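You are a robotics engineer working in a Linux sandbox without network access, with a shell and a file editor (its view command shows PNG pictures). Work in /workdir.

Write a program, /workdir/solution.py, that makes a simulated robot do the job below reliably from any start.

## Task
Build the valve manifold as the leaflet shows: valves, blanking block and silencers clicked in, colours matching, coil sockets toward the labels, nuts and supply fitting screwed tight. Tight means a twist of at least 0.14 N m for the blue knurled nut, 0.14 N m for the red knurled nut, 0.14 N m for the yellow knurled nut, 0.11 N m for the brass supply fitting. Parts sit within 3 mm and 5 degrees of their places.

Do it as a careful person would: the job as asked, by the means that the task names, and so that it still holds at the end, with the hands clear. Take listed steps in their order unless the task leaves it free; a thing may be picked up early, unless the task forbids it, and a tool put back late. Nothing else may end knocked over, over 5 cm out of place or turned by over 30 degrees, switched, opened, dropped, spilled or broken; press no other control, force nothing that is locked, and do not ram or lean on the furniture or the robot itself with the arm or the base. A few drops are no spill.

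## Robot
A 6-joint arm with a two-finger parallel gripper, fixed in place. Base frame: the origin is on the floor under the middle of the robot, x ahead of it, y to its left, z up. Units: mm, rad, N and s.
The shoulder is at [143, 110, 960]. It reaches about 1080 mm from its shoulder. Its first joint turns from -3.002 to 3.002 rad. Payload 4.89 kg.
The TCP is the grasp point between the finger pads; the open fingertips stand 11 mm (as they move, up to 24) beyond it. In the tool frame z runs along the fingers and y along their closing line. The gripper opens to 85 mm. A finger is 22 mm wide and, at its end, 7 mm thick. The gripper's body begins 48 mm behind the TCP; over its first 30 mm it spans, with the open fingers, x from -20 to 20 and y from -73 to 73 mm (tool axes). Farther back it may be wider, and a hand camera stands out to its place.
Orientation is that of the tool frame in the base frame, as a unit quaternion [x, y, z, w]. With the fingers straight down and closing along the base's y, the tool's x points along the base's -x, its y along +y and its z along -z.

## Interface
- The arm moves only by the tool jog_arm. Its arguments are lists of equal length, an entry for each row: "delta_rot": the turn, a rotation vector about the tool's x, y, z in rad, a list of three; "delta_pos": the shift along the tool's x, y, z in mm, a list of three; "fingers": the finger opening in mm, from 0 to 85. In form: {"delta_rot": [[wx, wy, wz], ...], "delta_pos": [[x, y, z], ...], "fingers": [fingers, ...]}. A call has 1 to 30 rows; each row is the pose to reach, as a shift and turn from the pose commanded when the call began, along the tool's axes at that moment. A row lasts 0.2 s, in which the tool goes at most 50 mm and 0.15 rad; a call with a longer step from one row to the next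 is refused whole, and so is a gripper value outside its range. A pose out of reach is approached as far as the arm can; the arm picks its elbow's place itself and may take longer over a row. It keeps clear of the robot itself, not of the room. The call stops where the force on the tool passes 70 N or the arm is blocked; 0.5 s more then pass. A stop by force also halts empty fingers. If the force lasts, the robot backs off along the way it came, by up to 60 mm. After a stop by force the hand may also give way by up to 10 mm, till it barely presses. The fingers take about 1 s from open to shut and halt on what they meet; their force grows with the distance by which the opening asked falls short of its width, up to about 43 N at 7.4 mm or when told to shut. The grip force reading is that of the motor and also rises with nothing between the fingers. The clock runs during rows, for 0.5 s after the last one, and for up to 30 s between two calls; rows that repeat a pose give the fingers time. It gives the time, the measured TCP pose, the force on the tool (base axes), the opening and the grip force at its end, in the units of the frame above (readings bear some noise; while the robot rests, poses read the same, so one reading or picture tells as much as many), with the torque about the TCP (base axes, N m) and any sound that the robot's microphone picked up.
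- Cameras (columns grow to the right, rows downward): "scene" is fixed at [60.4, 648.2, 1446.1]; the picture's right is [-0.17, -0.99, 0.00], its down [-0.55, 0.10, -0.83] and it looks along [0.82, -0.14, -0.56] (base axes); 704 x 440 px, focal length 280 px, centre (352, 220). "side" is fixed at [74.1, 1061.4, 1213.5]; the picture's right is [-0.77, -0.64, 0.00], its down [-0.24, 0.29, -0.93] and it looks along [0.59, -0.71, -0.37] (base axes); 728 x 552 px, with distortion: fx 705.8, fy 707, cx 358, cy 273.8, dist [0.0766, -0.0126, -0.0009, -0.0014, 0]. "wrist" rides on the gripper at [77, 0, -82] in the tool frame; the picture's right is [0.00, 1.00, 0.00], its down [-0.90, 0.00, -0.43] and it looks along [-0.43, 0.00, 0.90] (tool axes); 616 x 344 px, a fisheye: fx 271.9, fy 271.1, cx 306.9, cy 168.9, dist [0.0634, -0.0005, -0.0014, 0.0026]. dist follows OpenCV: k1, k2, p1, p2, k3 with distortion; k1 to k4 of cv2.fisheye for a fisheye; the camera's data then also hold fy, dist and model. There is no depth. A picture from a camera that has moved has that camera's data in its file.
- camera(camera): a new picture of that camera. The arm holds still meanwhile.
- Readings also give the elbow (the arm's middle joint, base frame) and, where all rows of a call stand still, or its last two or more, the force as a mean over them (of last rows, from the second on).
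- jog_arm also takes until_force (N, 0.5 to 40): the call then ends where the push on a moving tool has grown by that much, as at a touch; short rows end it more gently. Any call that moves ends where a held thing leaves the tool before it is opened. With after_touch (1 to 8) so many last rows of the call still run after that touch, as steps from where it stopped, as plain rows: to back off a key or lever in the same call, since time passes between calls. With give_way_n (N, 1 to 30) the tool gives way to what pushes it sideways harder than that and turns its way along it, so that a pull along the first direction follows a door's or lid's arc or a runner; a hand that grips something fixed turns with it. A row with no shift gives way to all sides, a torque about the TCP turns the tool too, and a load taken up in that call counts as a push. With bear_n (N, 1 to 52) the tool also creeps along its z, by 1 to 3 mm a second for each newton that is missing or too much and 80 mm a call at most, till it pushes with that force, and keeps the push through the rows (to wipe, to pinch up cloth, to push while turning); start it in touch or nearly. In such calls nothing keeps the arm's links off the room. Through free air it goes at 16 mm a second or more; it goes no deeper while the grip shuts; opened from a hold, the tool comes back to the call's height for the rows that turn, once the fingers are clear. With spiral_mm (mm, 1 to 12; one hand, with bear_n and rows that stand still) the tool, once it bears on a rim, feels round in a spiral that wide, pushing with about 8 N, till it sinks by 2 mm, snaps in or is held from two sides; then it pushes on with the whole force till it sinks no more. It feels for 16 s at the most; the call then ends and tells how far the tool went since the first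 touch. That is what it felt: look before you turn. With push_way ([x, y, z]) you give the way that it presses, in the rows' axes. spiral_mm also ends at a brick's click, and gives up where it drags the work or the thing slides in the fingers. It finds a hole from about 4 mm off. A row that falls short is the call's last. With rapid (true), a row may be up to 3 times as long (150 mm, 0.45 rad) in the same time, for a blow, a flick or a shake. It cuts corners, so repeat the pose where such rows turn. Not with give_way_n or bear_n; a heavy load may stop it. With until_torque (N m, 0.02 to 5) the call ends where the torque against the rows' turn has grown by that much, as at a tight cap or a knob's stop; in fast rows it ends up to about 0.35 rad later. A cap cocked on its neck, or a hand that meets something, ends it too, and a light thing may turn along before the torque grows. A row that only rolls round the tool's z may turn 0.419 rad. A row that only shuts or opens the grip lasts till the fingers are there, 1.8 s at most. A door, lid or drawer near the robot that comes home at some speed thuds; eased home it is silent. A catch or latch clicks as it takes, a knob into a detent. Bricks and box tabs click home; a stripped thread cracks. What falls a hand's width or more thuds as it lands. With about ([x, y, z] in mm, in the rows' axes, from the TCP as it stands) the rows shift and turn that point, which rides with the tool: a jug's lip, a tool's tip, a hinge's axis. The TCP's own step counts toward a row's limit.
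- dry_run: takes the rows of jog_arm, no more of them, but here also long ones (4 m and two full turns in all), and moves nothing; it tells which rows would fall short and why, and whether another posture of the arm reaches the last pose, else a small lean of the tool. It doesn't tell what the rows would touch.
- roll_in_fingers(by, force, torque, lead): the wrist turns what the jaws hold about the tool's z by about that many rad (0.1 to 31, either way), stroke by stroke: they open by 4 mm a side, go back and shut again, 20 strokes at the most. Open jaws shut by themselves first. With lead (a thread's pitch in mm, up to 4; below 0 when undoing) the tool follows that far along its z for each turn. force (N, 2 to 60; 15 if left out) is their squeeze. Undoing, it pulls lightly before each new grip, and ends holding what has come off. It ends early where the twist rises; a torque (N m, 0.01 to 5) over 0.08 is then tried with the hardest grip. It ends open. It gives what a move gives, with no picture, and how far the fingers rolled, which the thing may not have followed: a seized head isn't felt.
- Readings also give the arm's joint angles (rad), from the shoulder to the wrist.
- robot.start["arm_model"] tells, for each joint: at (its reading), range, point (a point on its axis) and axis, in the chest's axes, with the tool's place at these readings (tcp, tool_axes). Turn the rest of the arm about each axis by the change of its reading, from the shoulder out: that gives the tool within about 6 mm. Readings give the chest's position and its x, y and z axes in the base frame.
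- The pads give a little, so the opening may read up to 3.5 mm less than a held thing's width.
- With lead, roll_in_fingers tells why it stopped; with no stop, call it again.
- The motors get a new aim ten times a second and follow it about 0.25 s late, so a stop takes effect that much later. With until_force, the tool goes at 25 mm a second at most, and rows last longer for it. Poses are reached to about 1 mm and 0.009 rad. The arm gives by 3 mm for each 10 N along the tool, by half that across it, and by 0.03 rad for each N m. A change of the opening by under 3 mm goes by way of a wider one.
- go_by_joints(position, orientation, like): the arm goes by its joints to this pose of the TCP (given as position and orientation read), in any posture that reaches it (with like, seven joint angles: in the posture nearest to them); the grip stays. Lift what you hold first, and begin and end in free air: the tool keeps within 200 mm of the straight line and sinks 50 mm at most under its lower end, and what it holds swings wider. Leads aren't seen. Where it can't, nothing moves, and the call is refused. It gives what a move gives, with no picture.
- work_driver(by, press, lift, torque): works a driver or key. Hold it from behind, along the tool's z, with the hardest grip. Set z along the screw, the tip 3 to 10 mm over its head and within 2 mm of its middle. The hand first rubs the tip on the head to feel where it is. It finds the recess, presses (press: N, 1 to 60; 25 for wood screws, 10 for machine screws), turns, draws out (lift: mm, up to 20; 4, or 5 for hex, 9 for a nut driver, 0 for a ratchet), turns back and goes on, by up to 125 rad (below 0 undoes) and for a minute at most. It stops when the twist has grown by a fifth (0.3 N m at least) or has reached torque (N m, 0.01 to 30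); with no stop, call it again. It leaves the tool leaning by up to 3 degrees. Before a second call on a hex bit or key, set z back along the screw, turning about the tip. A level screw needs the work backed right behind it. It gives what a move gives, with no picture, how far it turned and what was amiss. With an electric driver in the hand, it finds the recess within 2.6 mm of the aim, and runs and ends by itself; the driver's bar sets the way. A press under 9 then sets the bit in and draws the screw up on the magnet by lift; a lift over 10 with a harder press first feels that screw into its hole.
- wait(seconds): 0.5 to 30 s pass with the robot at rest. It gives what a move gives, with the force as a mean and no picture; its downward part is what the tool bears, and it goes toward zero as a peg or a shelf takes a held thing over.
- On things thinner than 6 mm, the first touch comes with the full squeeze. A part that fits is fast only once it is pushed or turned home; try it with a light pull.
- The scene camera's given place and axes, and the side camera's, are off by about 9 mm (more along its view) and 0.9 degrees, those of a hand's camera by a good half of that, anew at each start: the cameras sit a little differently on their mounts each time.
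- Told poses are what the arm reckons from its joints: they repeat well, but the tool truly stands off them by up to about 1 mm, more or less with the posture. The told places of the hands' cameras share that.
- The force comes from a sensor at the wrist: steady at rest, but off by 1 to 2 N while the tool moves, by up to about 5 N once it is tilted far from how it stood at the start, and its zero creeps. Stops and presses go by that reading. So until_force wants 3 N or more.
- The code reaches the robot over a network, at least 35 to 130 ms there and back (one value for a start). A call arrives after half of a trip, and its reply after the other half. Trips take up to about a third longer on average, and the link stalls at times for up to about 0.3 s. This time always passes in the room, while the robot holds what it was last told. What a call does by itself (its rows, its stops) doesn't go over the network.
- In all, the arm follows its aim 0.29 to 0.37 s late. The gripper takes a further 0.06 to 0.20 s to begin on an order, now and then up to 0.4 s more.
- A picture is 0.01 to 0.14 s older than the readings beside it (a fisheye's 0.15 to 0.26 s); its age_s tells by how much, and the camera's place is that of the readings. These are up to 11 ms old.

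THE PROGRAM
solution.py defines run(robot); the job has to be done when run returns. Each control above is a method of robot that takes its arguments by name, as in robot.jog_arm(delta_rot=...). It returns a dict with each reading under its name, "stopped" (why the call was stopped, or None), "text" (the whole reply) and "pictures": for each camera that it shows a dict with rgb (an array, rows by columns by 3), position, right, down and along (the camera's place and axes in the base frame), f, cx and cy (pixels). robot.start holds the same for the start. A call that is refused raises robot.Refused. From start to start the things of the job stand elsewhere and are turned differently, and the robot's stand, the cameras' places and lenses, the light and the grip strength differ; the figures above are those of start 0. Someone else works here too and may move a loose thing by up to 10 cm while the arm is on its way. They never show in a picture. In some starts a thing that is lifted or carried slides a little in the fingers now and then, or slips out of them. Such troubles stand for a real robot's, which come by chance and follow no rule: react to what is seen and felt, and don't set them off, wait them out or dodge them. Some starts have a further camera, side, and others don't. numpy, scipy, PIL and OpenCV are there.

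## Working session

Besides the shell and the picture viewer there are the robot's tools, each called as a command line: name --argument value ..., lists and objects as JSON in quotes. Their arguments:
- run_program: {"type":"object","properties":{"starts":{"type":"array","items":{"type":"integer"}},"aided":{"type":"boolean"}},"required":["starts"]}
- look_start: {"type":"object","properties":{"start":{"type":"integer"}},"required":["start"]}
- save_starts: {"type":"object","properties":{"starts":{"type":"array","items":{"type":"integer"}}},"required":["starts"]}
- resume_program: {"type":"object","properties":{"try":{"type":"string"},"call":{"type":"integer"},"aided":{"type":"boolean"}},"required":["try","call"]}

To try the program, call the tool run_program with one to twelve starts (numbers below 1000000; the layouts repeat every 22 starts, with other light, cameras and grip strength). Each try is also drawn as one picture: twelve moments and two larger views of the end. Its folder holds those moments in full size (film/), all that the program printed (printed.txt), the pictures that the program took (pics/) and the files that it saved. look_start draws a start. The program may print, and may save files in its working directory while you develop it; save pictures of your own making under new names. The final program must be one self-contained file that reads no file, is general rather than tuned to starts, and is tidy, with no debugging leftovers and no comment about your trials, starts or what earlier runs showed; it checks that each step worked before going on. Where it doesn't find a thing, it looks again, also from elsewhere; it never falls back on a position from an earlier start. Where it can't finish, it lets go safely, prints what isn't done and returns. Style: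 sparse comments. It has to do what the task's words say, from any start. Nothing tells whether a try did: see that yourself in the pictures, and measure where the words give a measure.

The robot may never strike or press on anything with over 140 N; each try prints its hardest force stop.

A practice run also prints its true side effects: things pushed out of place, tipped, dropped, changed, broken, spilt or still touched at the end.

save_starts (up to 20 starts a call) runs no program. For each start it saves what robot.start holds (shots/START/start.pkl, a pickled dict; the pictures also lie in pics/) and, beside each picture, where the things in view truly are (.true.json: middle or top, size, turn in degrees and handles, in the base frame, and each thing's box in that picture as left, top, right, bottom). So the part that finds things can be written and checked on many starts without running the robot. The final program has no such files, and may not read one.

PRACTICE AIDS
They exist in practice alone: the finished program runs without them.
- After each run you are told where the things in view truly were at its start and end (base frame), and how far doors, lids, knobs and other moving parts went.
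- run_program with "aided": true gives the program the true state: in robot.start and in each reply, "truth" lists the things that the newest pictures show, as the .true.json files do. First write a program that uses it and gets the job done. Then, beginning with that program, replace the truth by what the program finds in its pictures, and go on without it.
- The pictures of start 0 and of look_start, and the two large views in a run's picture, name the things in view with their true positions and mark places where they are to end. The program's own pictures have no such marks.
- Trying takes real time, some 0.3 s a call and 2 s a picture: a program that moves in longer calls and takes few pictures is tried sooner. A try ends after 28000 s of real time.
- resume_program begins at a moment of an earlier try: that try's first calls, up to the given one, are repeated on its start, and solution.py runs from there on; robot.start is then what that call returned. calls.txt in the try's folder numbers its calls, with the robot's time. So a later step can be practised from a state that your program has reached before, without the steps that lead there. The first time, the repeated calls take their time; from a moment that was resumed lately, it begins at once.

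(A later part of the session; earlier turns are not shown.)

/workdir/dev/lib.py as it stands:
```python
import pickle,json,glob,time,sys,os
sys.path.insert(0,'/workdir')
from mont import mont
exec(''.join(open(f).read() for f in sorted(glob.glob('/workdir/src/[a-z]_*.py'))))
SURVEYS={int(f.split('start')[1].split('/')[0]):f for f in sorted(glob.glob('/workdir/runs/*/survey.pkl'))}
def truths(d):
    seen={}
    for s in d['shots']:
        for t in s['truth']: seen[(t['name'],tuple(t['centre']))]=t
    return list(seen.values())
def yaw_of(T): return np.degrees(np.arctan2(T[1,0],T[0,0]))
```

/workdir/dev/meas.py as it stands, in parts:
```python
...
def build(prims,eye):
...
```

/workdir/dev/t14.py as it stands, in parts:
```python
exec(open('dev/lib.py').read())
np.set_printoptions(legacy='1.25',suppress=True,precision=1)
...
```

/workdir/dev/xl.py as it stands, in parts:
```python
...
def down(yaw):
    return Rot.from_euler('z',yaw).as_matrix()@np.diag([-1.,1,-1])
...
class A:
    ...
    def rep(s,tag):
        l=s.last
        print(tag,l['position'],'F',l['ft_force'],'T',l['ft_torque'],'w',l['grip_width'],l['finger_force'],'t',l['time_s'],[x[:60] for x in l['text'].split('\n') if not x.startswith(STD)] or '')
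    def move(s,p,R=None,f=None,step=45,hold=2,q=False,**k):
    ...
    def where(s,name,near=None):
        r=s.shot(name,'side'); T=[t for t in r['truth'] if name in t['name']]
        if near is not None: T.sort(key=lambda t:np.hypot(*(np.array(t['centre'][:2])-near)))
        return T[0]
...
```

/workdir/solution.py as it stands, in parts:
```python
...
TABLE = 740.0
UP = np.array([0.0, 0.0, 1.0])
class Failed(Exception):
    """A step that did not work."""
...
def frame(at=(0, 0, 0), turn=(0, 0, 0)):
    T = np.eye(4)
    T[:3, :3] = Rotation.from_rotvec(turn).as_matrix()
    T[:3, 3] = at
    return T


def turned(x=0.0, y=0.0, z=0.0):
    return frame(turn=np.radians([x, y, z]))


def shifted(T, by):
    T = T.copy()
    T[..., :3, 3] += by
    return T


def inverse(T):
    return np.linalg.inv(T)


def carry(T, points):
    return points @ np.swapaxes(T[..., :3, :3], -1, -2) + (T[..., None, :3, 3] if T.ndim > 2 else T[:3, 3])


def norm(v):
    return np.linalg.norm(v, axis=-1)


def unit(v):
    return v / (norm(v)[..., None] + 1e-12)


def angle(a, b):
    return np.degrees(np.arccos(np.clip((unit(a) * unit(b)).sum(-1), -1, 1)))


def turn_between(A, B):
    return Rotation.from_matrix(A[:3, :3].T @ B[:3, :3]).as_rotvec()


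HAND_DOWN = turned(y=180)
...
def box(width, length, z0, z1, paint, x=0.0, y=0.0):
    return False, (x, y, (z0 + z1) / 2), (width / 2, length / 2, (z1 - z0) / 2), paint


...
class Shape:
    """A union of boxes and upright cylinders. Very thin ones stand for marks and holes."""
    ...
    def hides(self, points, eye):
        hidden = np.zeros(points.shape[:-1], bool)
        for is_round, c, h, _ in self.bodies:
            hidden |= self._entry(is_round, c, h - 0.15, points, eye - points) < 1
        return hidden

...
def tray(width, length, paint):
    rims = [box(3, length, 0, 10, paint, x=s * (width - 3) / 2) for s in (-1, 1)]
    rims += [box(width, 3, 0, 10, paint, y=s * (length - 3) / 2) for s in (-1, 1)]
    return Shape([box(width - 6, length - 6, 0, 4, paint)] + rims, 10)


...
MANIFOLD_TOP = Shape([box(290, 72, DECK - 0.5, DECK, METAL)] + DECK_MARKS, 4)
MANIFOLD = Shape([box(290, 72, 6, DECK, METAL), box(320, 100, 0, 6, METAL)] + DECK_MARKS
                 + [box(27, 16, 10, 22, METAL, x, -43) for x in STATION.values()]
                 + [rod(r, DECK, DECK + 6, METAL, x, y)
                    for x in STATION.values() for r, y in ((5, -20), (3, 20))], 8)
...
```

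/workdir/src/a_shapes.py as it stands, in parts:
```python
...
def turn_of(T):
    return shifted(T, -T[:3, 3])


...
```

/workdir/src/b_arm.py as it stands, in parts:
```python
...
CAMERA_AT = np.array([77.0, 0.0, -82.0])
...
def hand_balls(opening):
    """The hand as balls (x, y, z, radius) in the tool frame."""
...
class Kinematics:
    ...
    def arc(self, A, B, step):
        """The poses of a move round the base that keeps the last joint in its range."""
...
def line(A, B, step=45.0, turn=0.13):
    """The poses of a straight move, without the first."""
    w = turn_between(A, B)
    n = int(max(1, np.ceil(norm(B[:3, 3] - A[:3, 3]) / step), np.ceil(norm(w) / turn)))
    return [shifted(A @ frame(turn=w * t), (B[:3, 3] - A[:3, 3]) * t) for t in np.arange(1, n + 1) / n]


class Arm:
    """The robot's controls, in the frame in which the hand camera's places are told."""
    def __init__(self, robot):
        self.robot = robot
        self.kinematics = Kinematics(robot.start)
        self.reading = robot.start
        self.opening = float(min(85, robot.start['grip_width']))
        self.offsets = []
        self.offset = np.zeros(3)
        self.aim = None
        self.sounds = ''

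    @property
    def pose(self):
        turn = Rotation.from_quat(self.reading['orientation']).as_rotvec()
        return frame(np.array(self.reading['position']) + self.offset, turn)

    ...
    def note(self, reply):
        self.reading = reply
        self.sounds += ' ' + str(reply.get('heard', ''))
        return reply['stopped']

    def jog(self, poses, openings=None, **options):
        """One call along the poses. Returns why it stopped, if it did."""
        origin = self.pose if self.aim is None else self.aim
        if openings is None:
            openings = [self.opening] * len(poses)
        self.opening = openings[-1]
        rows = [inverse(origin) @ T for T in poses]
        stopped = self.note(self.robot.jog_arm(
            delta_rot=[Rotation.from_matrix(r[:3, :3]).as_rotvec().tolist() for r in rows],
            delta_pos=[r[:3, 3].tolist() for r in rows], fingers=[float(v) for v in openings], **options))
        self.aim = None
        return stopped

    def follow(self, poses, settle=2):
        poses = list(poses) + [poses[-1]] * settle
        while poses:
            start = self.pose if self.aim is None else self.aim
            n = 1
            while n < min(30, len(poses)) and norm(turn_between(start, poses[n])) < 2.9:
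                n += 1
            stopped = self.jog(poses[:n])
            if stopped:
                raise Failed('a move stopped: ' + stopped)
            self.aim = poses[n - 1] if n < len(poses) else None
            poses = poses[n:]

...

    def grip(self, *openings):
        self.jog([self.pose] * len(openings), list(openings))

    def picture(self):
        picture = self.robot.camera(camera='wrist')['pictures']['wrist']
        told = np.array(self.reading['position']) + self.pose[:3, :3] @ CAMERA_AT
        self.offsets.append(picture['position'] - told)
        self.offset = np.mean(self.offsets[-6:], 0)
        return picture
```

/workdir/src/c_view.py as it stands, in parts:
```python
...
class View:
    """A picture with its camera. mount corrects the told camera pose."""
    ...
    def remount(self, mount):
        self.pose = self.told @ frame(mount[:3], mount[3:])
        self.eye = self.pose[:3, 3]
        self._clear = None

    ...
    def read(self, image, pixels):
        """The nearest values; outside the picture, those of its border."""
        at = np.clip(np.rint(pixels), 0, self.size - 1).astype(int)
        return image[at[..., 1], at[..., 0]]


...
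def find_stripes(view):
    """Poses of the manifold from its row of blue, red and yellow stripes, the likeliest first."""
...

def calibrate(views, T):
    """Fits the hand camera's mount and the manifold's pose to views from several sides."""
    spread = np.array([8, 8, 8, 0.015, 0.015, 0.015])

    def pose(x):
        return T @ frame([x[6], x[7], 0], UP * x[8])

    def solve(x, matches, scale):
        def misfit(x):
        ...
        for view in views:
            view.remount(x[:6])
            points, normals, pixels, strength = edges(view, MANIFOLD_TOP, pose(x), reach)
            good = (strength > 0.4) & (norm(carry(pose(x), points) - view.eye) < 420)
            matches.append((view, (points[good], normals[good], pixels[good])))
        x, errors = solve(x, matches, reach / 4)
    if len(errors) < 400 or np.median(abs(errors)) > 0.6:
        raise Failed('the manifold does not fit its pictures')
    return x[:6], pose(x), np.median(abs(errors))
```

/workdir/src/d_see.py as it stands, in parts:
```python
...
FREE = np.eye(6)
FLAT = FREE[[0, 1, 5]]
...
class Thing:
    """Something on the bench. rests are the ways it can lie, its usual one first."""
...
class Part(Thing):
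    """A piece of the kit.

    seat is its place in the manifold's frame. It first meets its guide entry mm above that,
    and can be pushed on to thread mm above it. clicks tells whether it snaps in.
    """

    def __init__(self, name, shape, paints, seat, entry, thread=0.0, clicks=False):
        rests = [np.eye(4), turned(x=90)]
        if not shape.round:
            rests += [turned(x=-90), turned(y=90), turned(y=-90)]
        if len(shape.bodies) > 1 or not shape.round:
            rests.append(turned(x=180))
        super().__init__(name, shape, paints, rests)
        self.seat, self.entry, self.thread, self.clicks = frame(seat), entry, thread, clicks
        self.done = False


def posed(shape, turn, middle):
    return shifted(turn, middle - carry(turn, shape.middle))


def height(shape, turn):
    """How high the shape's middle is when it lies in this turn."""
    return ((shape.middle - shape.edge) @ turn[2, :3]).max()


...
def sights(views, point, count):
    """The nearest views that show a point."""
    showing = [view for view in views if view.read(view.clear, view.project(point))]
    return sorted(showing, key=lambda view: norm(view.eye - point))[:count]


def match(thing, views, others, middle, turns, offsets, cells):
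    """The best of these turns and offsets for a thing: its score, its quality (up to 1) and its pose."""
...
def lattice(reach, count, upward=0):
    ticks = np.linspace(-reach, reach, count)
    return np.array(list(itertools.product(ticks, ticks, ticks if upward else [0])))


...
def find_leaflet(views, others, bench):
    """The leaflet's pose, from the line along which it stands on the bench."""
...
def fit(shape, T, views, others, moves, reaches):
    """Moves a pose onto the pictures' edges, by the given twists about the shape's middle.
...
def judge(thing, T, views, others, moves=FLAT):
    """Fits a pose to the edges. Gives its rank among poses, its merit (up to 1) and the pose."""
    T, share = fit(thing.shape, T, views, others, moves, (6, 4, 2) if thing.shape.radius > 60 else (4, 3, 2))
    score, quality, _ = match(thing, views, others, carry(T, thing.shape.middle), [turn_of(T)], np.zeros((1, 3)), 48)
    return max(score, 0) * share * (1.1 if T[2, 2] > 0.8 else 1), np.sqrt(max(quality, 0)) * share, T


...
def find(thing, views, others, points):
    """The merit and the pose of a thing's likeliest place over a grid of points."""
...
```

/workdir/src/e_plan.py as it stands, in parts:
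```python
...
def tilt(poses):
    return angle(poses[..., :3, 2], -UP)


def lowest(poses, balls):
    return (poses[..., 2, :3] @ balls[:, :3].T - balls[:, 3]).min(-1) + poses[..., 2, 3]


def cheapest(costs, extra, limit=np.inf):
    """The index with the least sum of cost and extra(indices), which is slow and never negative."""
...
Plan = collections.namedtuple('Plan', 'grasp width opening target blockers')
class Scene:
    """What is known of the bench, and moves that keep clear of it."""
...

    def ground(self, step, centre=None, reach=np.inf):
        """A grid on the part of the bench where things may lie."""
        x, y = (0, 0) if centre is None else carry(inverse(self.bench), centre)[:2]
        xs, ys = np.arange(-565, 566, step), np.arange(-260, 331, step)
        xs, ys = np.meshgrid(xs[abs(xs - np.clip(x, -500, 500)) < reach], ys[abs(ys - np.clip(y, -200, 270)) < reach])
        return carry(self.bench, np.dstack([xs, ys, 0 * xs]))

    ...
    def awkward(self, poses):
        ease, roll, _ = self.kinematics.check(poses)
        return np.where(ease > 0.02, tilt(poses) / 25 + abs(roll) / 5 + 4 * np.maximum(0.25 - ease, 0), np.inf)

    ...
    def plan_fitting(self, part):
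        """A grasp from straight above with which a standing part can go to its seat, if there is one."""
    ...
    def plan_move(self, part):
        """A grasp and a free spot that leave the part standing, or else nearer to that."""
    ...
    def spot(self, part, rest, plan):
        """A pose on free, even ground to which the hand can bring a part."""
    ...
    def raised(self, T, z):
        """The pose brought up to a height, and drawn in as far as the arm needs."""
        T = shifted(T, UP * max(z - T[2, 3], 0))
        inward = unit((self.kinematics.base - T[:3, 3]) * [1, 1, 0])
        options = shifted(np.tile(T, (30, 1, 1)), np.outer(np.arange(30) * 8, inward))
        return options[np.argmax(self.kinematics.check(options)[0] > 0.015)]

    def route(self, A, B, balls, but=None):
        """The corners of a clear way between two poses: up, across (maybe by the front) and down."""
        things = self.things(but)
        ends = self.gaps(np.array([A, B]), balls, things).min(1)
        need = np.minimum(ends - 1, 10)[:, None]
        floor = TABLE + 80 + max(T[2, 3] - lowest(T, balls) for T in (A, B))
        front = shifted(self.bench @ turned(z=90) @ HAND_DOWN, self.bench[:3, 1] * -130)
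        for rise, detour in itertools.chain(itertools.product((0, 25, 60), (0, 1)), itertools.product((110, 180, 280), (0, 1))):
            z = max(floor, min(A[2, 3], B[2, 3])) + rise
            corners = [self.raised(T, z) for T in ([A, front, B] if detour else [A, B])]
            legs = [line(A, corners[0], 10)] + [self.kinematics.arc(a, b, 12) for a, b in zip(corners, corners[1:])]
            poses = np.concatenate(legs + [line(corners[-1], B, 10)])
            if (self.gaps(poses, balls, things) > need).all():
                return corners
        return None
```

```bash
cd /workdir && python3 - <<'E'
s=open('src/e_plan.py').read()
a=s.index('    def route(')
s=s[:a]+'''    def route(self, A, B, balls, new_balls, but=None):
        """The corners of a clear way between two poses: up, across (maybe by the front) and down."""
        things, both = self.things(but), np.vstack([balls, new_balls])

        def upright(low, high, balls):
            gaps = self.gaps(np.array([low] + line(low, high, 10)), balls, things)
            return (gaps > np.minimum(gaps[:, :1] - 1, 8)).all()

        floor = TABLE + 80 + max(T[2, 3] - lowest(T, both) for T in (A, B))
        front = shifted(self.bench @ turned(z=90) @ HAND_DOWN, self.bench[:3, 1] * -130)
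        for rise, detour in sorted(itertools.product((0, 20, 45, 80, 130, 200, 280), (0, 100)), key=sum):
            z = max(floor, min(A[2, 3], B[2, 3])) + rise
            corners = [self.raised(T, z) for T in ([A, front, B] if detour else [A, B])]
            across = np.concatenate([self.kinematics.arc(a, b, 15) for a, b in zip(corners, corners[1:])])
            if (self.gaps(across, both, things).min() > 10
                    and upright(A, corners[0], balls) and upright(B, corners[-1], new_balls)):
                return corners
        raise Failed('no clear way for the hand')

    def viewpoint(self, point, earlier, but):
        """A hand pose that shows a point from near by, and from another side than the earlier views."""
        sides = np.array(list(itertools.product(range(0, 360, 20), (15, 30, 45), (170, 200, 240, 300, 370))))
        poses = np.array([turned(z=heading) @ HAND_DOWN for heading in sides[:, 0]])
        slant = np.radians(sides[:, 1])
        rays = -poses[:, :3, 0] * np.sin(slant)[:, None] - UP * np.cos(slant)[:, None]
        eyes = point - rays * sides[:, 2:]
        poses = shifted(poses, eyes - poses[:, :3, :3] @ CAMERA_AT)
        costs = sides[:, 2] / 100 + abs(sides[:, 1] - 30) / 40 + self.awkward(poses)
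        costs += np.where(lowest(poses, hand_balls(85)) > TABLE + 76, 0, np.inf)
        for view in earlier:
            costs += np.maximum(42 - angle(rays, point - view.eye), 0) / 10
        around = point + lattice(7, 2, True)
        for thing in self.things(but):
            back = inverse(thing.pose)
            costs += 3 * thing.shape.hides(carry(back, around) + 0 * eyes[:, None], carry(back, eyes)[:, None]).mean(1)
        best = cheapest(costs, lambda batch: np.where(
            self.gaps(poses[batch], hand_balls(85), self.things()).min(0) > 14, 0, np.inf))
        if best is None:
            raise Failed('no place to look from')
        return poses[best]
'''
open('src/e_plan.py','w').write(s)
s=open('src/b_arm.py').read()
a=s.index('    def follow('); b=s.index('    def grip(')
s=s[:a]+'''    def follow(self, poses, openings=None):
        """Goes along any number of poses and comes to rest."""
        poses = list(poses) + [poses[-1]] * 2
        openings = list(openings or [self.opening])
        openings += openings[-1:] * (len(poses) - len(openings))
        origin = self.pose
        while poses:
            n = 1
            while n < min(30, len(poses)) and norm(turn_between(origin, poses[n])) < 2.9:
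                n += 1
            stopped = self.jog(poses[:n], openings[:n], origin)
            if stopped:
                raise Failed('a move stopped: ' + stopped)
            origin, poses, openings = poses[n - 1], poses[n:], openings[n:]

    def move(self, T, step=20.0):
        self.follow(line(self.pose, T, step))

    def align(self, T):
        for _ in range(3):
            if norm(self.pose[:3, 3] - T[:3, 3]) + 30 * norm(turn_between(self.pose, T)) > 0.5:
                self.move(T)

    def feel(self, T, force, step):
        """A straight move that ends at a touch. Tells whether it touched."""
        step = max(step, norm(T[:3, 3] - self.pose[:3, 3]) / 29)
        return bool(self.jog(line(self.pose, T, step), until_force=force))

'''+s[b:]
s=s.replace("def jog(self, poses, openings=None, **options):","def jog(self, poses, openings=None, origin=None, **options):")
s=s.replace("origin = self.pose if self.aim is None else self.aim","origin = self.pose if origin is None else origin")
s=s.replace("        self.aim = None\n        return stopped\n","        return stopped\n").replace("        self.aim = None\n","")
s=s.replace("stopped = self.note(self.robot.jog_arm(","return self.note(self.robot.jog_arm(").replace("**options))\n        return stopped\n","**options))\n")
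open('src/b_arm.py','w').write(s)
s=open('src/d_see.py').read()
s=s.replace('''    T, share = fit(thing.shape, T, views, others, moves, (6''','''    if moves is FLAT and thing.shape.round and abs(T[2, 2]) > 0.99:
        moves = FLAT[:2]
    T, share = fit(thing.shape, T, views, others, moves, (6''')
open('src/d_see.py','w').write(s)
s=open('src/c_view.py').read()
s=s.replace('''def calibrate(''','''def find_manifold(views):
    """The manifold's rough pose on which most views agree, or None."""
    options = sorted((option for view in views for option in find_stripes(view)), key=lambda option: option[0])
    poses = [T for _, T in options]
    return max(poses, key=lambda T: sum(norm(T[:3, 3] - other[:3, 3]) < 60 for other in poses), default=None)


def calibrate(''')
open('src/c_view.py','w').write(s)
E
cat > src/f_job.py <<'E'


# ---------------------------------------------------------------- the job

# Camera places in the manifold's frame and the ways it faces there.
SURVEY = [(-420, -20, 300, 0), (-190, -20, 300, 0), (-110, -10, 220, 20), (40, -20, 300, 0),
          (290, -20, 300, 0), (60, -90, 230, 90), (420, -20, 300, 180), (190, -20, 300, 180),
          (110, -30, 220, 160), (-40, -20, 300, 180), (-290, -20, 300, 180), (-60, -70, 230, 90)]
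SECOND_SURVEY = [(x, y, 230, 90) for y, way in ((-230, 1), (10, -1)) for x in (-420, -210, 0, 210, 420)[::way]]
FOUND = 0.2
TORQUE = 0.2
LEAD = 1.25


class Builder:
    def __init__(self, robot):
        self.robot = robot
        self.arm = Arm(robot)
        self.scene = Scene(self.arm.kinematics)
        self.mount = np.zeros(6)
        self.held = None
        self.grip = None

    # Moving and looking

    def look(self):
        return View(self.arm.picture(), self.mount, self.arm.pose, self.arm.width)

    def travel(self, B, opening=None):
        arm, A = self.arm, self.arm.pose
        if self.held:
            edge = carry(self.grip, self.held.shape.edge[::2])
            balls = new_balls = np.vstack([hand_balls(round(arm.width)), np.c_[edge, np.zeros(len(edge))]])
        else:
            balls, new_balls = hand_balls(round(arm.width)), hand_balls(opening)
        corners = self.scene.route(A, B, balls, new_balls, self.held)
        up = line(A, corners[0], 20) + corners[:1]
        across = [T for a, b in zip(corners, corners[1:]) for T in self.arm.kinematics.arc(a, b, 32 if self.held else 44)]
        across += corners[-1:] * max(1, 0 if self.held else int(abs(opening - arm.width) / 12) - len(across))
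        arm.follow(up + across + line(corners[-1], B, 20), [arm.opening] * len(up) + [0 if self.held else opening])

    def survey(self, stops):
        bench, views = self.scene.bench, []
        for *eye, heading in stops:
            T = turn_of(bench) @ turned(z=heading) @ HAND_DOWN
            T = shifted(T, carry(bench, np.array(eye)) - T[:3, :3] @ CAMERA_AT)
            try:
                self.travel(self.scene.raised(T, 0), 85)
            except Failed:
                continue
            views.append(self.look())
        return views

    def get_bearings(self):
        """Finds the manifold, fits the camera's mount on it, and finds everything else on the bench."""
        arm, scene = self.arm, self.scene
        rough = find_manifold([View(picture) for picture in self.robot.start['pictures'].values()])
        for swing in np.radians([0, 40, -40, 80, -80]):
            if rough is None:
                T = shifted(frame(turn=swing * UP) @ shifted(HAND_DOWN, [520, 0, 0]), 1200 * UP)
                arm.move(scene.raised(arm.pose, 1200))
                arm.follow(arm.kinematics.arc(arm.pose, T, 44))
                rough = find_manifold([self.look()])
        if rough is None:
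            raise Failed('the manifold was not found')
        scene.bench = rough
        scene.fixtures = [Thing('not yet seen', Shape([box(1150, 300, 0, 290, MIXED, y=300)], 500), pose=rough)]
        views = self.survey(SURVEY)
        nearer = find_manifold(views)
        self.mount, scene.bench = calibrate(views, rough if nearer is None else nearer)
        for view in views:
            view.remount(self.mount)

        scene.fixtures = [Thing('bench', BENCH, pose=scene.bench), Thing('manifold', MANIFOLD, pose=scene.bench)]
        for thing in (Thing('cream tray', tray(190, 150, CREAM), [CREAM]),
                      Thing('black tray', tray(170, 210, SLATE), [SLATE]),
                      Thing('white block', Shape([box(160, 40, 0, 18, WHITE)], 6), [WHITE])):
            self.locate(thing, views, scene.ground(10))
            scene.fixtures.append(thing)
        leaflet = find_leaflet(views, scene.things(), scene.bench)
        if leaflet is None:
            raise Failed('the leaflet was not found')
        scene.fixtures += [Thing('leaflet', LEAFLET, pose=leaflet),
                           Thing('its prop', LEAFLET_PROP, pose=leaflet @ turned(x=LEAFLET_LEAN))]
        self.find_missing(views)

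    def locate(self, thing, views, points):
        merit, T = find(thing, views, self.scene.things(thing), points)
        thing.pose = T if merit > FOUND else None
        return merit > FOUND

    def find_missing(self, views, points=None):
        for part in sorted(self.scene.parts, key=lambda part: -part.shape.radius):
            if part.pose is None:
                self.locate(part, views, self.scene.ground(5) if points is None else points)

    def forget_moved(self, views, but=None):
        """Drops the poses of loose parts that these views should show and don't."""
        for part in self.scene.parts:
            if part.pose is not None and not part.done and part is not but:
                near = [view for view in sights(views, part.middle, 4) if norm(view.eye - part.middle) < 400]
                if near and match(part, near, self.scene.things(part), part.middle, [turn_of(part.pose)],
                                  lattice(2, 3), 32)[1] < -0.15:
                    part.pose = None

    def inspect(self, part):
        """Finds out from near by how a part lies; looks all over the bench if it has gone."""
        scene = self.scene
        for stops in (SURVEY, SECOND_SURVEY, SURVEY):
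            if part.pose is None:
                views = self.survey(stops)
                self.forget_moved(views)
                self.find_missing(views)
            views = []
            while part.pose is not None and len(views) < 6:
                place = part.middle
                for _ in range(1 if views else 2):
                    self.travel(scene.viewpoint(place, views, part), 85)
                    views.append(self.look())
                around = scene.ground(4, place, 150)
                if not self.locate(part, views, around):
                    views = []
                    self.locate(part, [self.look()], around)
                elif norm(part.middle - place) > 25:
                    views = []
                elif abs(part.pose[2, :3]).max() > 0.9999 or len(views) > 2:
                    self.forget_moved(views, part)
                    self.find_missing(views, around)
                    return
        raise Failed(f'the {part.name} was not found')

    # Handling

    def clear_of(self, part, T, opening):
        """The pose drawn back along the fingers till the hand is above the part."""
        top = carry(part.pose, part.shape.edge)[:, 2].max()
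        return T @ frame(UP * max(top + 12 - lowest(T, hand_balls(opening)), 0) / T[2, 2])

    def take(self, part, plan):
        arm = self.arm
        self.travel(self.clear_of(part, part.pose @ plan.grasp, plan.opening), plan.opening)
        _, merit, T = judge(part, part.pose, [self.look()], self.scene.things(part))
        if merit < 0.6 * FOUND or norm(carry(T, part.shape.middle) - part.middle) > 3:
            raise Failed(f'the {part.name} is not where it was')
        part.pose = T
        T = part.pose @ plan.grasp
        above = self.clear_of(part, T, plan.opening)
        arm.align(above)
        if arm.feel(T, 4, 4) and norm(arm.pose[:3, 3] - T[:3, 3]) > 2:
            arm.move(above)
            raise Failed(f'the fingers met something on their way to the {part.name}')
        arm.grip(*np.arange(plan.opening, max(plan.width - 8, 0), -3.5), 0)
        if not -3.6 < arm.width - plan.width < 1.5:
            arm.grip(plan.opening)
            arm.move(above)
            raise Failed(f'the fingers missed the {part.name}')
        grip = inverse(plan.grasp)
        off = carry(inverse(arm.pose), part.middle) - carry(grip, part.shape.middle)
        self.held, self.grip = part, shifted(grip, off * [1, 0, 1])

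    def slide(self, view):
        """How far the held part seems to have slid down the fingers, and how far it has swung in them."""
        part, hand = self.held, self.arm.pose
        T = hand @ self.grip
        middle = carry(T, part.shape.middle)
        across = unit(np.cross(hand[:3, 1], view.eye - middle))
        moves = np.array([[*across, 0, 0, 0], [*hand[:3, 1], 0, 0, 0], [0, 0, 0, *hand[:3, 1]]])
        seen, share = fit(part.shape, T, [view], [], moves, (8, 5, 3, 2))
        return (carry(seen, part.shape.middle) - middle) @ across, np.degrees(norm(turn_between(T, seen))), share

    def let_go(self, spare):
        arm, part = self.arm, self.held
        part.pose, opening = arm.pose @ self.grip, round(arm.width + spare)
        arm.grip(*np.arange(arm.width - 3, opening - 3, 3.5), opening)
        self.held = None
        return opening

    def put_down(self, target):
        arm, part = self.arm, self.held
        T = target @ inverse(self.grip)
        self.travel(shifted(T, 14 * UP))
        print('   slide', self.slide(self.look()))
        arm.feel(shifted(T, 4 * UP), 4, 2) or arm.feel(shifted(T, -6 * UP), 4, 0.7)
        opening = self.let_go(14)
        arm.move(self.clear_of(part, arm.pose, opening), 12)
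        part.pose = target

    def move_aside(self, part, plan, depth=0):
        if plan.blockers:
            if depth > 1:
                raise Failed(f'the {part.name} is hemmed in')
            self.inspect(plan.blockers[0])
            return self.move_aside(plan.blockers[0], self.scene.plan_move(plan.blockers[0]), depth + 1)
        self.take(part, plan)
        self.put_down(plan.target)

    def insert(self, part, seat):
        """Pushes the held part on to its guide, as far as it goes without turning."""
        arm = self.arm
        T = seat @ inverse(self.grip)
        self.travel(shifted(T, UP * (part.entry + 14)))
        view = self.look()
        print('   slide', self.slide(view))
        deck, share = fit(MANIFOLD_TOP, self.scene.bench, [view], self.scene.parts_seated(), FLAT, (3, 2))
        off = carry(deck, part.seat[:3, 3]) - seat[:3, 3]
        print('   deck', off.round(2), round(share, 2))
        T = shifted(T, UP * part.thread)
        arm.align(shifted(T, UP * (part.entry - part.thread + 4)))
        arm.sounds = ''
        arm.feel(shifted(T, -4 * UP), 5, 1.2)
        print('   first touch', (arm.pose[:3, 3] - T[:3, 3]).round(2), arm.sounds, arm.reading['ft_force'])
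        if arm.pose[2, 3] - T[2, 3] > 1.3:
            arm.jog([arm.pose] * 3, bear_n=10, spiral_mm=3)
            print('   spiral', (arm.pose[:3, 3] - T[:3, 3]).round(2), arm.sounds, arm.reading['stopped'])
            arm.feel(shifted(arm.pose, UP * (T[2, 3] - 4 - arm.pose[2, 3])), 8, 1.2)
        if part.clicks and 'snap' not in arm.sounds:
            arm.feel(shifted(arm.pose, -8 * UP), 18, 1)
            print('   press', (arm.pose[:3, 3] - T[:3, 3]).round(2), arm.sounds)
        if arm.pose[2, 3] - T[2, 3] > 1.5:
            raise Failed(f'the {part.name} did not go in')
        if part.clicks and not arm.feel(shifted(arm.pose, 4 * UP), 4, 0.7):
            raise Failed(f'the {part.name} did not click in')

    def tighten(self, part):
        arm, rolled = self.arm, 0
        for _ in range(5):
            stopped = arm.note(self.robot.roll_in_fingers(by=31, force=15, lead=LEAD, torque=TORQUE))
            arm.opening = arm.width
            rolled += arm.reading['fingers rolled']
            print('   roll', rolled, stopped, arm.pose[:3, 3].round(1))
            if stopped:
                break
        if not stopped or 'torque asked for' not in stopped:
            raise Failed(f'the {part.name} did not get tight')

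    def sits(self, part, views):
        """Whether the pictures show the part in its seat."""
        seat = self.scene.bench @ part.seat
        _, merit, T = judge(part, seat, views, self.scene.things(part), FREE[:3] if len(views) > 1 else FREE[2:3])
        print('   sits', part.name, round(merit, 2), (T[:3, 3] - seat[:3, 3]).round(1))
        return merit > 0.5 * FOUND and norm(T[:3, 3] - seat[:3, 3]) < 2

    def work_on(self, part):
        """One step toward fitting a part."""
        arm, scene = self.arm, self.scene
        self.inspect(part)
        plan = scene.plan_fitting(part)
        if plan is None or plan.blockers:
            return self.move_aside(part, plan or scene.plan_move(part))
        self.take(part, plan)
        self.insert(part, plan.target)
        if part.thread:
            self.held = None
            self.tighten(part)
        else:
            self.let_go(10)
        part.pose = scene.bench @ part.seat
        arm.move(self.clear_of(part, arm.pose, round(arm.width)), 12)
        part.done = self.sits(part, [self.look()])

    def recover(self):
        arm, part = self.arm, self.held
        if part is None:
            return
        part.pose = arm.pose @ self.grip
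        if arm.width < 8:
            self.held = None
            arm.note(self.robot.wait(seconds=2))
            part.pose = shifted(part.pose, UP * (TABLE + 15 - part.middle[2]))
            return
        rest = max(part.rests, key=lambda rest: rest[2, :3] @ part.pose[2, :3])
        rest = posed(part.shape, rest, UP * height(part.shape, rest))
        self.put_down(self.scene.spot(part, rest, Plan(inverse(self.grip), round(arm.width), None, None, [])))

    def install(self, part):
        for _ in range(8):
            try:
                self.work_on(part)
            except Failed as trouble:
                print(trouble)
                self.recover()
            if part.done:
                print(f'{part.name} fitted')
                return
        raise Failed(f'gave up on the {part.name}')


def run(robot):
    builder = Builder(robot)
    try:
        builder.get_bearings()
        for part in builder.scene.parts:
            builder.install(part)
        builder.survey(SURVEY[-1:])
    except Failed as trouble:
        print(trouble)
E
python3 - <<'E'
s=open('/workdir/src/e_plan.py').read()
s=s.replace("    def ground(","    def parts_seated(self):\n        return [part for part in self.parts if part.done]\n\n    def ground(")
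open('/workdir/src/e_plan.py','w').write(s)
s=open('/workdir/src/c_view.py').read()
s=s.replace("    return x[:6], pose(x), np.median(abs(errors))","    return x[:6], pose(x)")
open('/workdir/src/c_view.py','w').write(s)
E
cat > dev/spy.py <<'E'


# ---- development spy
import pickle as _pk, time as _tm
np.set_printoptions(legacy='1.25', suppress=True, precision=2)
_LOG = dict(views=[], truth=[])
_KEY = {'fitting': 'supply', 'valve': 'air valve', 'blanking': 'blanking', 'silencer': 'silencer', 'coil': 'solenoid', 'nut': 'knurled'}


def _true(part, at):
    w = part.name.split()
    key = 'solenoid' if w[0] == 'coil' else 'blanking' if w[0] == 'blanking' else _KEY[w[-1]]
    if key in ('air valve', 'knurled'):
        key = w[0] + ' ' + key
    c = [t for t in _LOG['truth'] if key in t['name']]
    if not c:
        return ''
    t = min(c, key=lambda t: norm(t['centre'] - at))
    return 'TRUE-est %s yaw %s tilt %s' % ((t['centre'] - at).round(1), t['yaw'], t['tilt'])


def _look(self):
    r = self.robot.camera(camera='wrist')
    class R:
        def camera(s, camera): return r
    rob, self.arm.robot = self.arm.robot, R()
    v = _look0(self)
    self.arm.robot = rob
    _LOG['truth'] = r.get('truth') or []
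    _LOG['views'].append(dict(pic=r['pictures']['wrist'], hand=v.hand, w=v.opening, truth=r.get('truth'), mount=self.mount, bench=self.scene.bench,
        things=[(t.name, t.pose, getattr(t, 'done', None)) for t in self.scene.fixtures + self.scene.parts],
        held=self.held and self.held.name, grip=self.grip, tag=_tag[-1]))
    with open('views.pkl', 'ab') as f:
        _pk.dump(_LOG['views'].pop(), f)
    _n[0] += 1
    if self.held:
        print('   held', _true(self.held, carry(self.arm.pose @ self.grip, self.held.shape.middle)))
    return v


_tag, _n = [''], [0]
_look0, Builder.look = Builder.look, _look


def _wrap(cls, name, after):
    f = getattr(cls, name)
    def g(self, *a, **k):
        _tag.append(name); t = _tm.process_time()
        try:
            r = f(self, *a, **k)
        finally:
            _tag.pop()
        after(self, a, r, _tm.process_time() - t)
        return r
    setattr(cls, name, g)


def _pose(p):
    return 'none' if p.pose is None else '%s yaw %.1f tilt %.1f %s' % (p.middle.round(1), np.degrees(np.arctan2(p.pose[1, 0], p.pose[0, 0])), angle(p.pose[:3, 2], UP), _true(p, p.middle))


def _plan(name):
    return lambda s, a, r, t: print('  ', name, r and ('tilt %.0f' % tilt(a[0].pose @ r.grasp), r.grasp[:3, 3].round(), r.width, r.opening, r.target[:3, 3].round(), 'tilt %.0f' % tilt(r.target @ r.grasp), [b.name for b in r.blockers]), 'cpu %.1f' % t)


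_wrap(Builder, 'inspect', lambda s, a, r, t: print('[v%d t%.0f] %s:' % (_n[0], s.arm.reading['time_s'], a[0].name), _pose(a[0]), 'cpu %.1f' % t))
_wrap(Builder, 'get_bearings', lambda s, a, r, t: print('missing', [p.name for p in s.scene.fixtures + s.scene.parts if p.pose is None], 'cpu %.1f' % t))
_wrap(Builder, 'take', lambda s, a, r, t: print('   took', _pose(a[0]), s.arm.width))
for _k in ('insert', 'put_down', 'survey', 'sits'):
    _wrap(Builder, _k, lambda *a: None)
_wrap(Scene, 'plan_fitting', _plan('fit'))
_wrap(Scene, 'plan_move', _plan('move'))
E
cat > build.sh <<'E'
#!/bin/sh
# ./build.sh [spy]
cd /workdir
cat src/[a-z]_*.py > solution.py
[ "$1" = spy ] && cat dev/spy.py >> solution.py
python3 -m py_compile solution.py && wc -l solution.py
E
chmod +x build.sh; ./build.sh spy
cat > dev/t15.py <<'E'
# offline: get_bearings on recorded survey, then plans for all parts
exec(open('dev/lib.py').read())
exec(open('dev/spy.py').read().replace("Builder.look = Builder.look, _look","Builder.look = Builder.look, Builder.look"))
class R: pass
for s in map(int,sys.argv[1:]):
    d=pickle.load(open(SURVEYS[s],'rb')); r=R(); r.start=d['start']; _LOG['truth']=truths(d)
    B=Builder(r); B.survey=lambda stops:[View(x['pic'],hand=x['hand']) for x in d['shots']]
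    print('==',s); B.get_bearings(); S=B.scene
    pickle.dump(S,open(f'/tmp/scene{s}.pkl','wb')) if 0 else None
    for p in S.parts:
        if p.pose is None: continue
        import io,contextlib
        o=io.StringIO()
        with contextlib.redirect_stdout(o):
            print(p.name,_pose(p))
            try:
                pl=S.plan_fitting(p); odd=pl is None or pl.blockers or pl.opening-pl.width<14
                pl=pl or S.plan_move(p)
                A=S.viewpoint(p.middle,[],p); H=B.clear_of(p,p.pose@pl.grasp,pl.opening)
                S.route(A,H,hand_balls(85),hand_balls(pl.opening))
                S.route(p.pose@pl.grasp,shifted(pl.target@pl.grasp,UP*(p.entry+14)),hand_balls(pl.width),hand_balls(pl.width),p)
            except Failed as e: print('FAILED',e); odd=True
        if odd or len(sys.argv)<3: print(o.getvalue(),end='')
        p.pose=S.bench@p.seat; p.done=True
E
python3 dev/t15.py 1
```

```text
1526 solution.py
== 1
missing [] cpu 25.1
supply fitting [536.8 438.5 754.5] yaw 0.0 tilt 0.0 TRUE-est [ 1.2 -0.5 -0.5] yaw -127.0 tilt 0
   fit ('tilt 0', array([-0., -0., 37.]), 22.0, 36.0, array([744., 459., 768.]), 'tilt 0', []) cpu 0.5
blue valve [546.5 517.9 772. ] yaw 137.0 tilt 0.0 TRUE-est [1.5 0.1 0. ] yaw 137.0 tilt 0
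   fit ('tilt 0', array([-0., -0., 32.]), 24.0, 38.0, array([744., 407., 776.]), 'tilt 0', []) cpu 0.7
red valve [642.4 294.8 772. ] yaw -79.7 tilt 0.0 TRUE-est [0.6 0.2 0. ] yaw -79.0 tilt 0
   fit ('tilt 0', array([ -0., -12.,  32.]), 24.0, 38.0, array([744., 359., 776.]), 'tilt 0', []) cpu 0.7
yellow valve [635.1 466.1 772. ] yaw -47.9 tilt 0.0 TRUE-est [ 0.9 -0.1  0. ] yaw -48.0 tilt 0
   fit ('tilt 0', array([ -0., -12.,  32.]), 24.0, 38.0, array([744., 311., 776.]), 'tilt 0', []) cpu 0.7
blanking block [718.2 687.9 753. ] yaw -106.3 tilt 0.0 TRUE-est [0.8 0.1 0. ] yaw -106.0 tilt 0
   fit None cpu 0.4
   move ('tilt 15', array([ 4.,  0., 25.]), 64.0, 78.0, array([604., 440., 740.]), 'tilt 15', []) cpu 0.3
rear silencer [882.9  50.5 761. ] yaw 0.0 tilt 0.0 TRUE-est [1.1 0.5 0. ] yaw -169.0 tilt 0
   fit ('tilt 0', array([-0.,  0., 48.]), 15.0, 29.0, array([764., 213., 764.]), 'tilt 0', []) cpu 0.4
front silencer [529.8 182.6 761. ] yaw 0.0 tilt 0.0 TRUE-est [ 1.2 -0.6  0. ] yaw -30.0 tilt 0
   fit ('tilt 0', array([-0.,  0., 48.]), 15.0, 29.0, array([724., 213., 764.]), 'tilt 0', []) cpu 0.2
coil for the blue valve [529.8 -42.  754. ] yaw -146.0 tilt 0.0 TRUE-est [ 1.2  0.  -0. ] yaw -147.0 tilt 0
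   fit ('tilt 0', array([-0., -0., 35.]), 24.0, 38.0, array([756., 407., 802.]), 'tilt 0', []) cpu 0.5
coil for the red valve [ 881.8 -107.6  754. ] yaw 116.8 tilt 0.0 TRUE-est [ 1.2 -0.4 -0. ] yaw 117.0 tilt 0
   fit ('tilt 0', array([-0., -0., 35.]), 24.0, 38.0, array([756., 359., 802.]), 'tilt 0', []) cpu 0.1
coil for the yellow valve [ 565.5 -108.3  754. ] yaw -160.3 tilt 0.0 TRUE-est [ 1.5  0.3 -0. ] yaw -159.0 tilt 0
   fit ('tilt 0', array([-0., -0., 35.]), 24.0, 38.0, array([756., 311., 802.]), 'tilt 0', []) cpu 0.1
blue nut [837.3 409.5 746. ] yaw 0.0 tilt 0.0 TRUE-est [ 0.7 -0.5 -0. ] yaw -133.0 tilt 0
   fit ('tilt 0', array([-0., -0., 27.]), 22.0, 36.0, array([756., 407., 830.]), 'tilt 0', []) cpu 0.6
red nut [835.  311.2 746. ] yaw 0.0 tilt 0.0 TRUE-est [ 1.  -0.2 -0. ] yaw -45.0 tilt 0
   fit ('tilt 0', array([-0., -0., 27.]), 22.0, 36.0, array([756., 359., 830.]), 'tilt 0', []) cpu 0.6
yellow nut [572.  225.2 746. ] yaw 0.0 tilt 0.0 TRUE-est [ 1.  -0.2 -0. ] yaw 112.0 tilt 0
   fit ('tilt 0', array([-0., -0., 27.]), 22.0, 36.0, array([756., 311., 830.]), 'tilt 0', []) cpu 0.6
```

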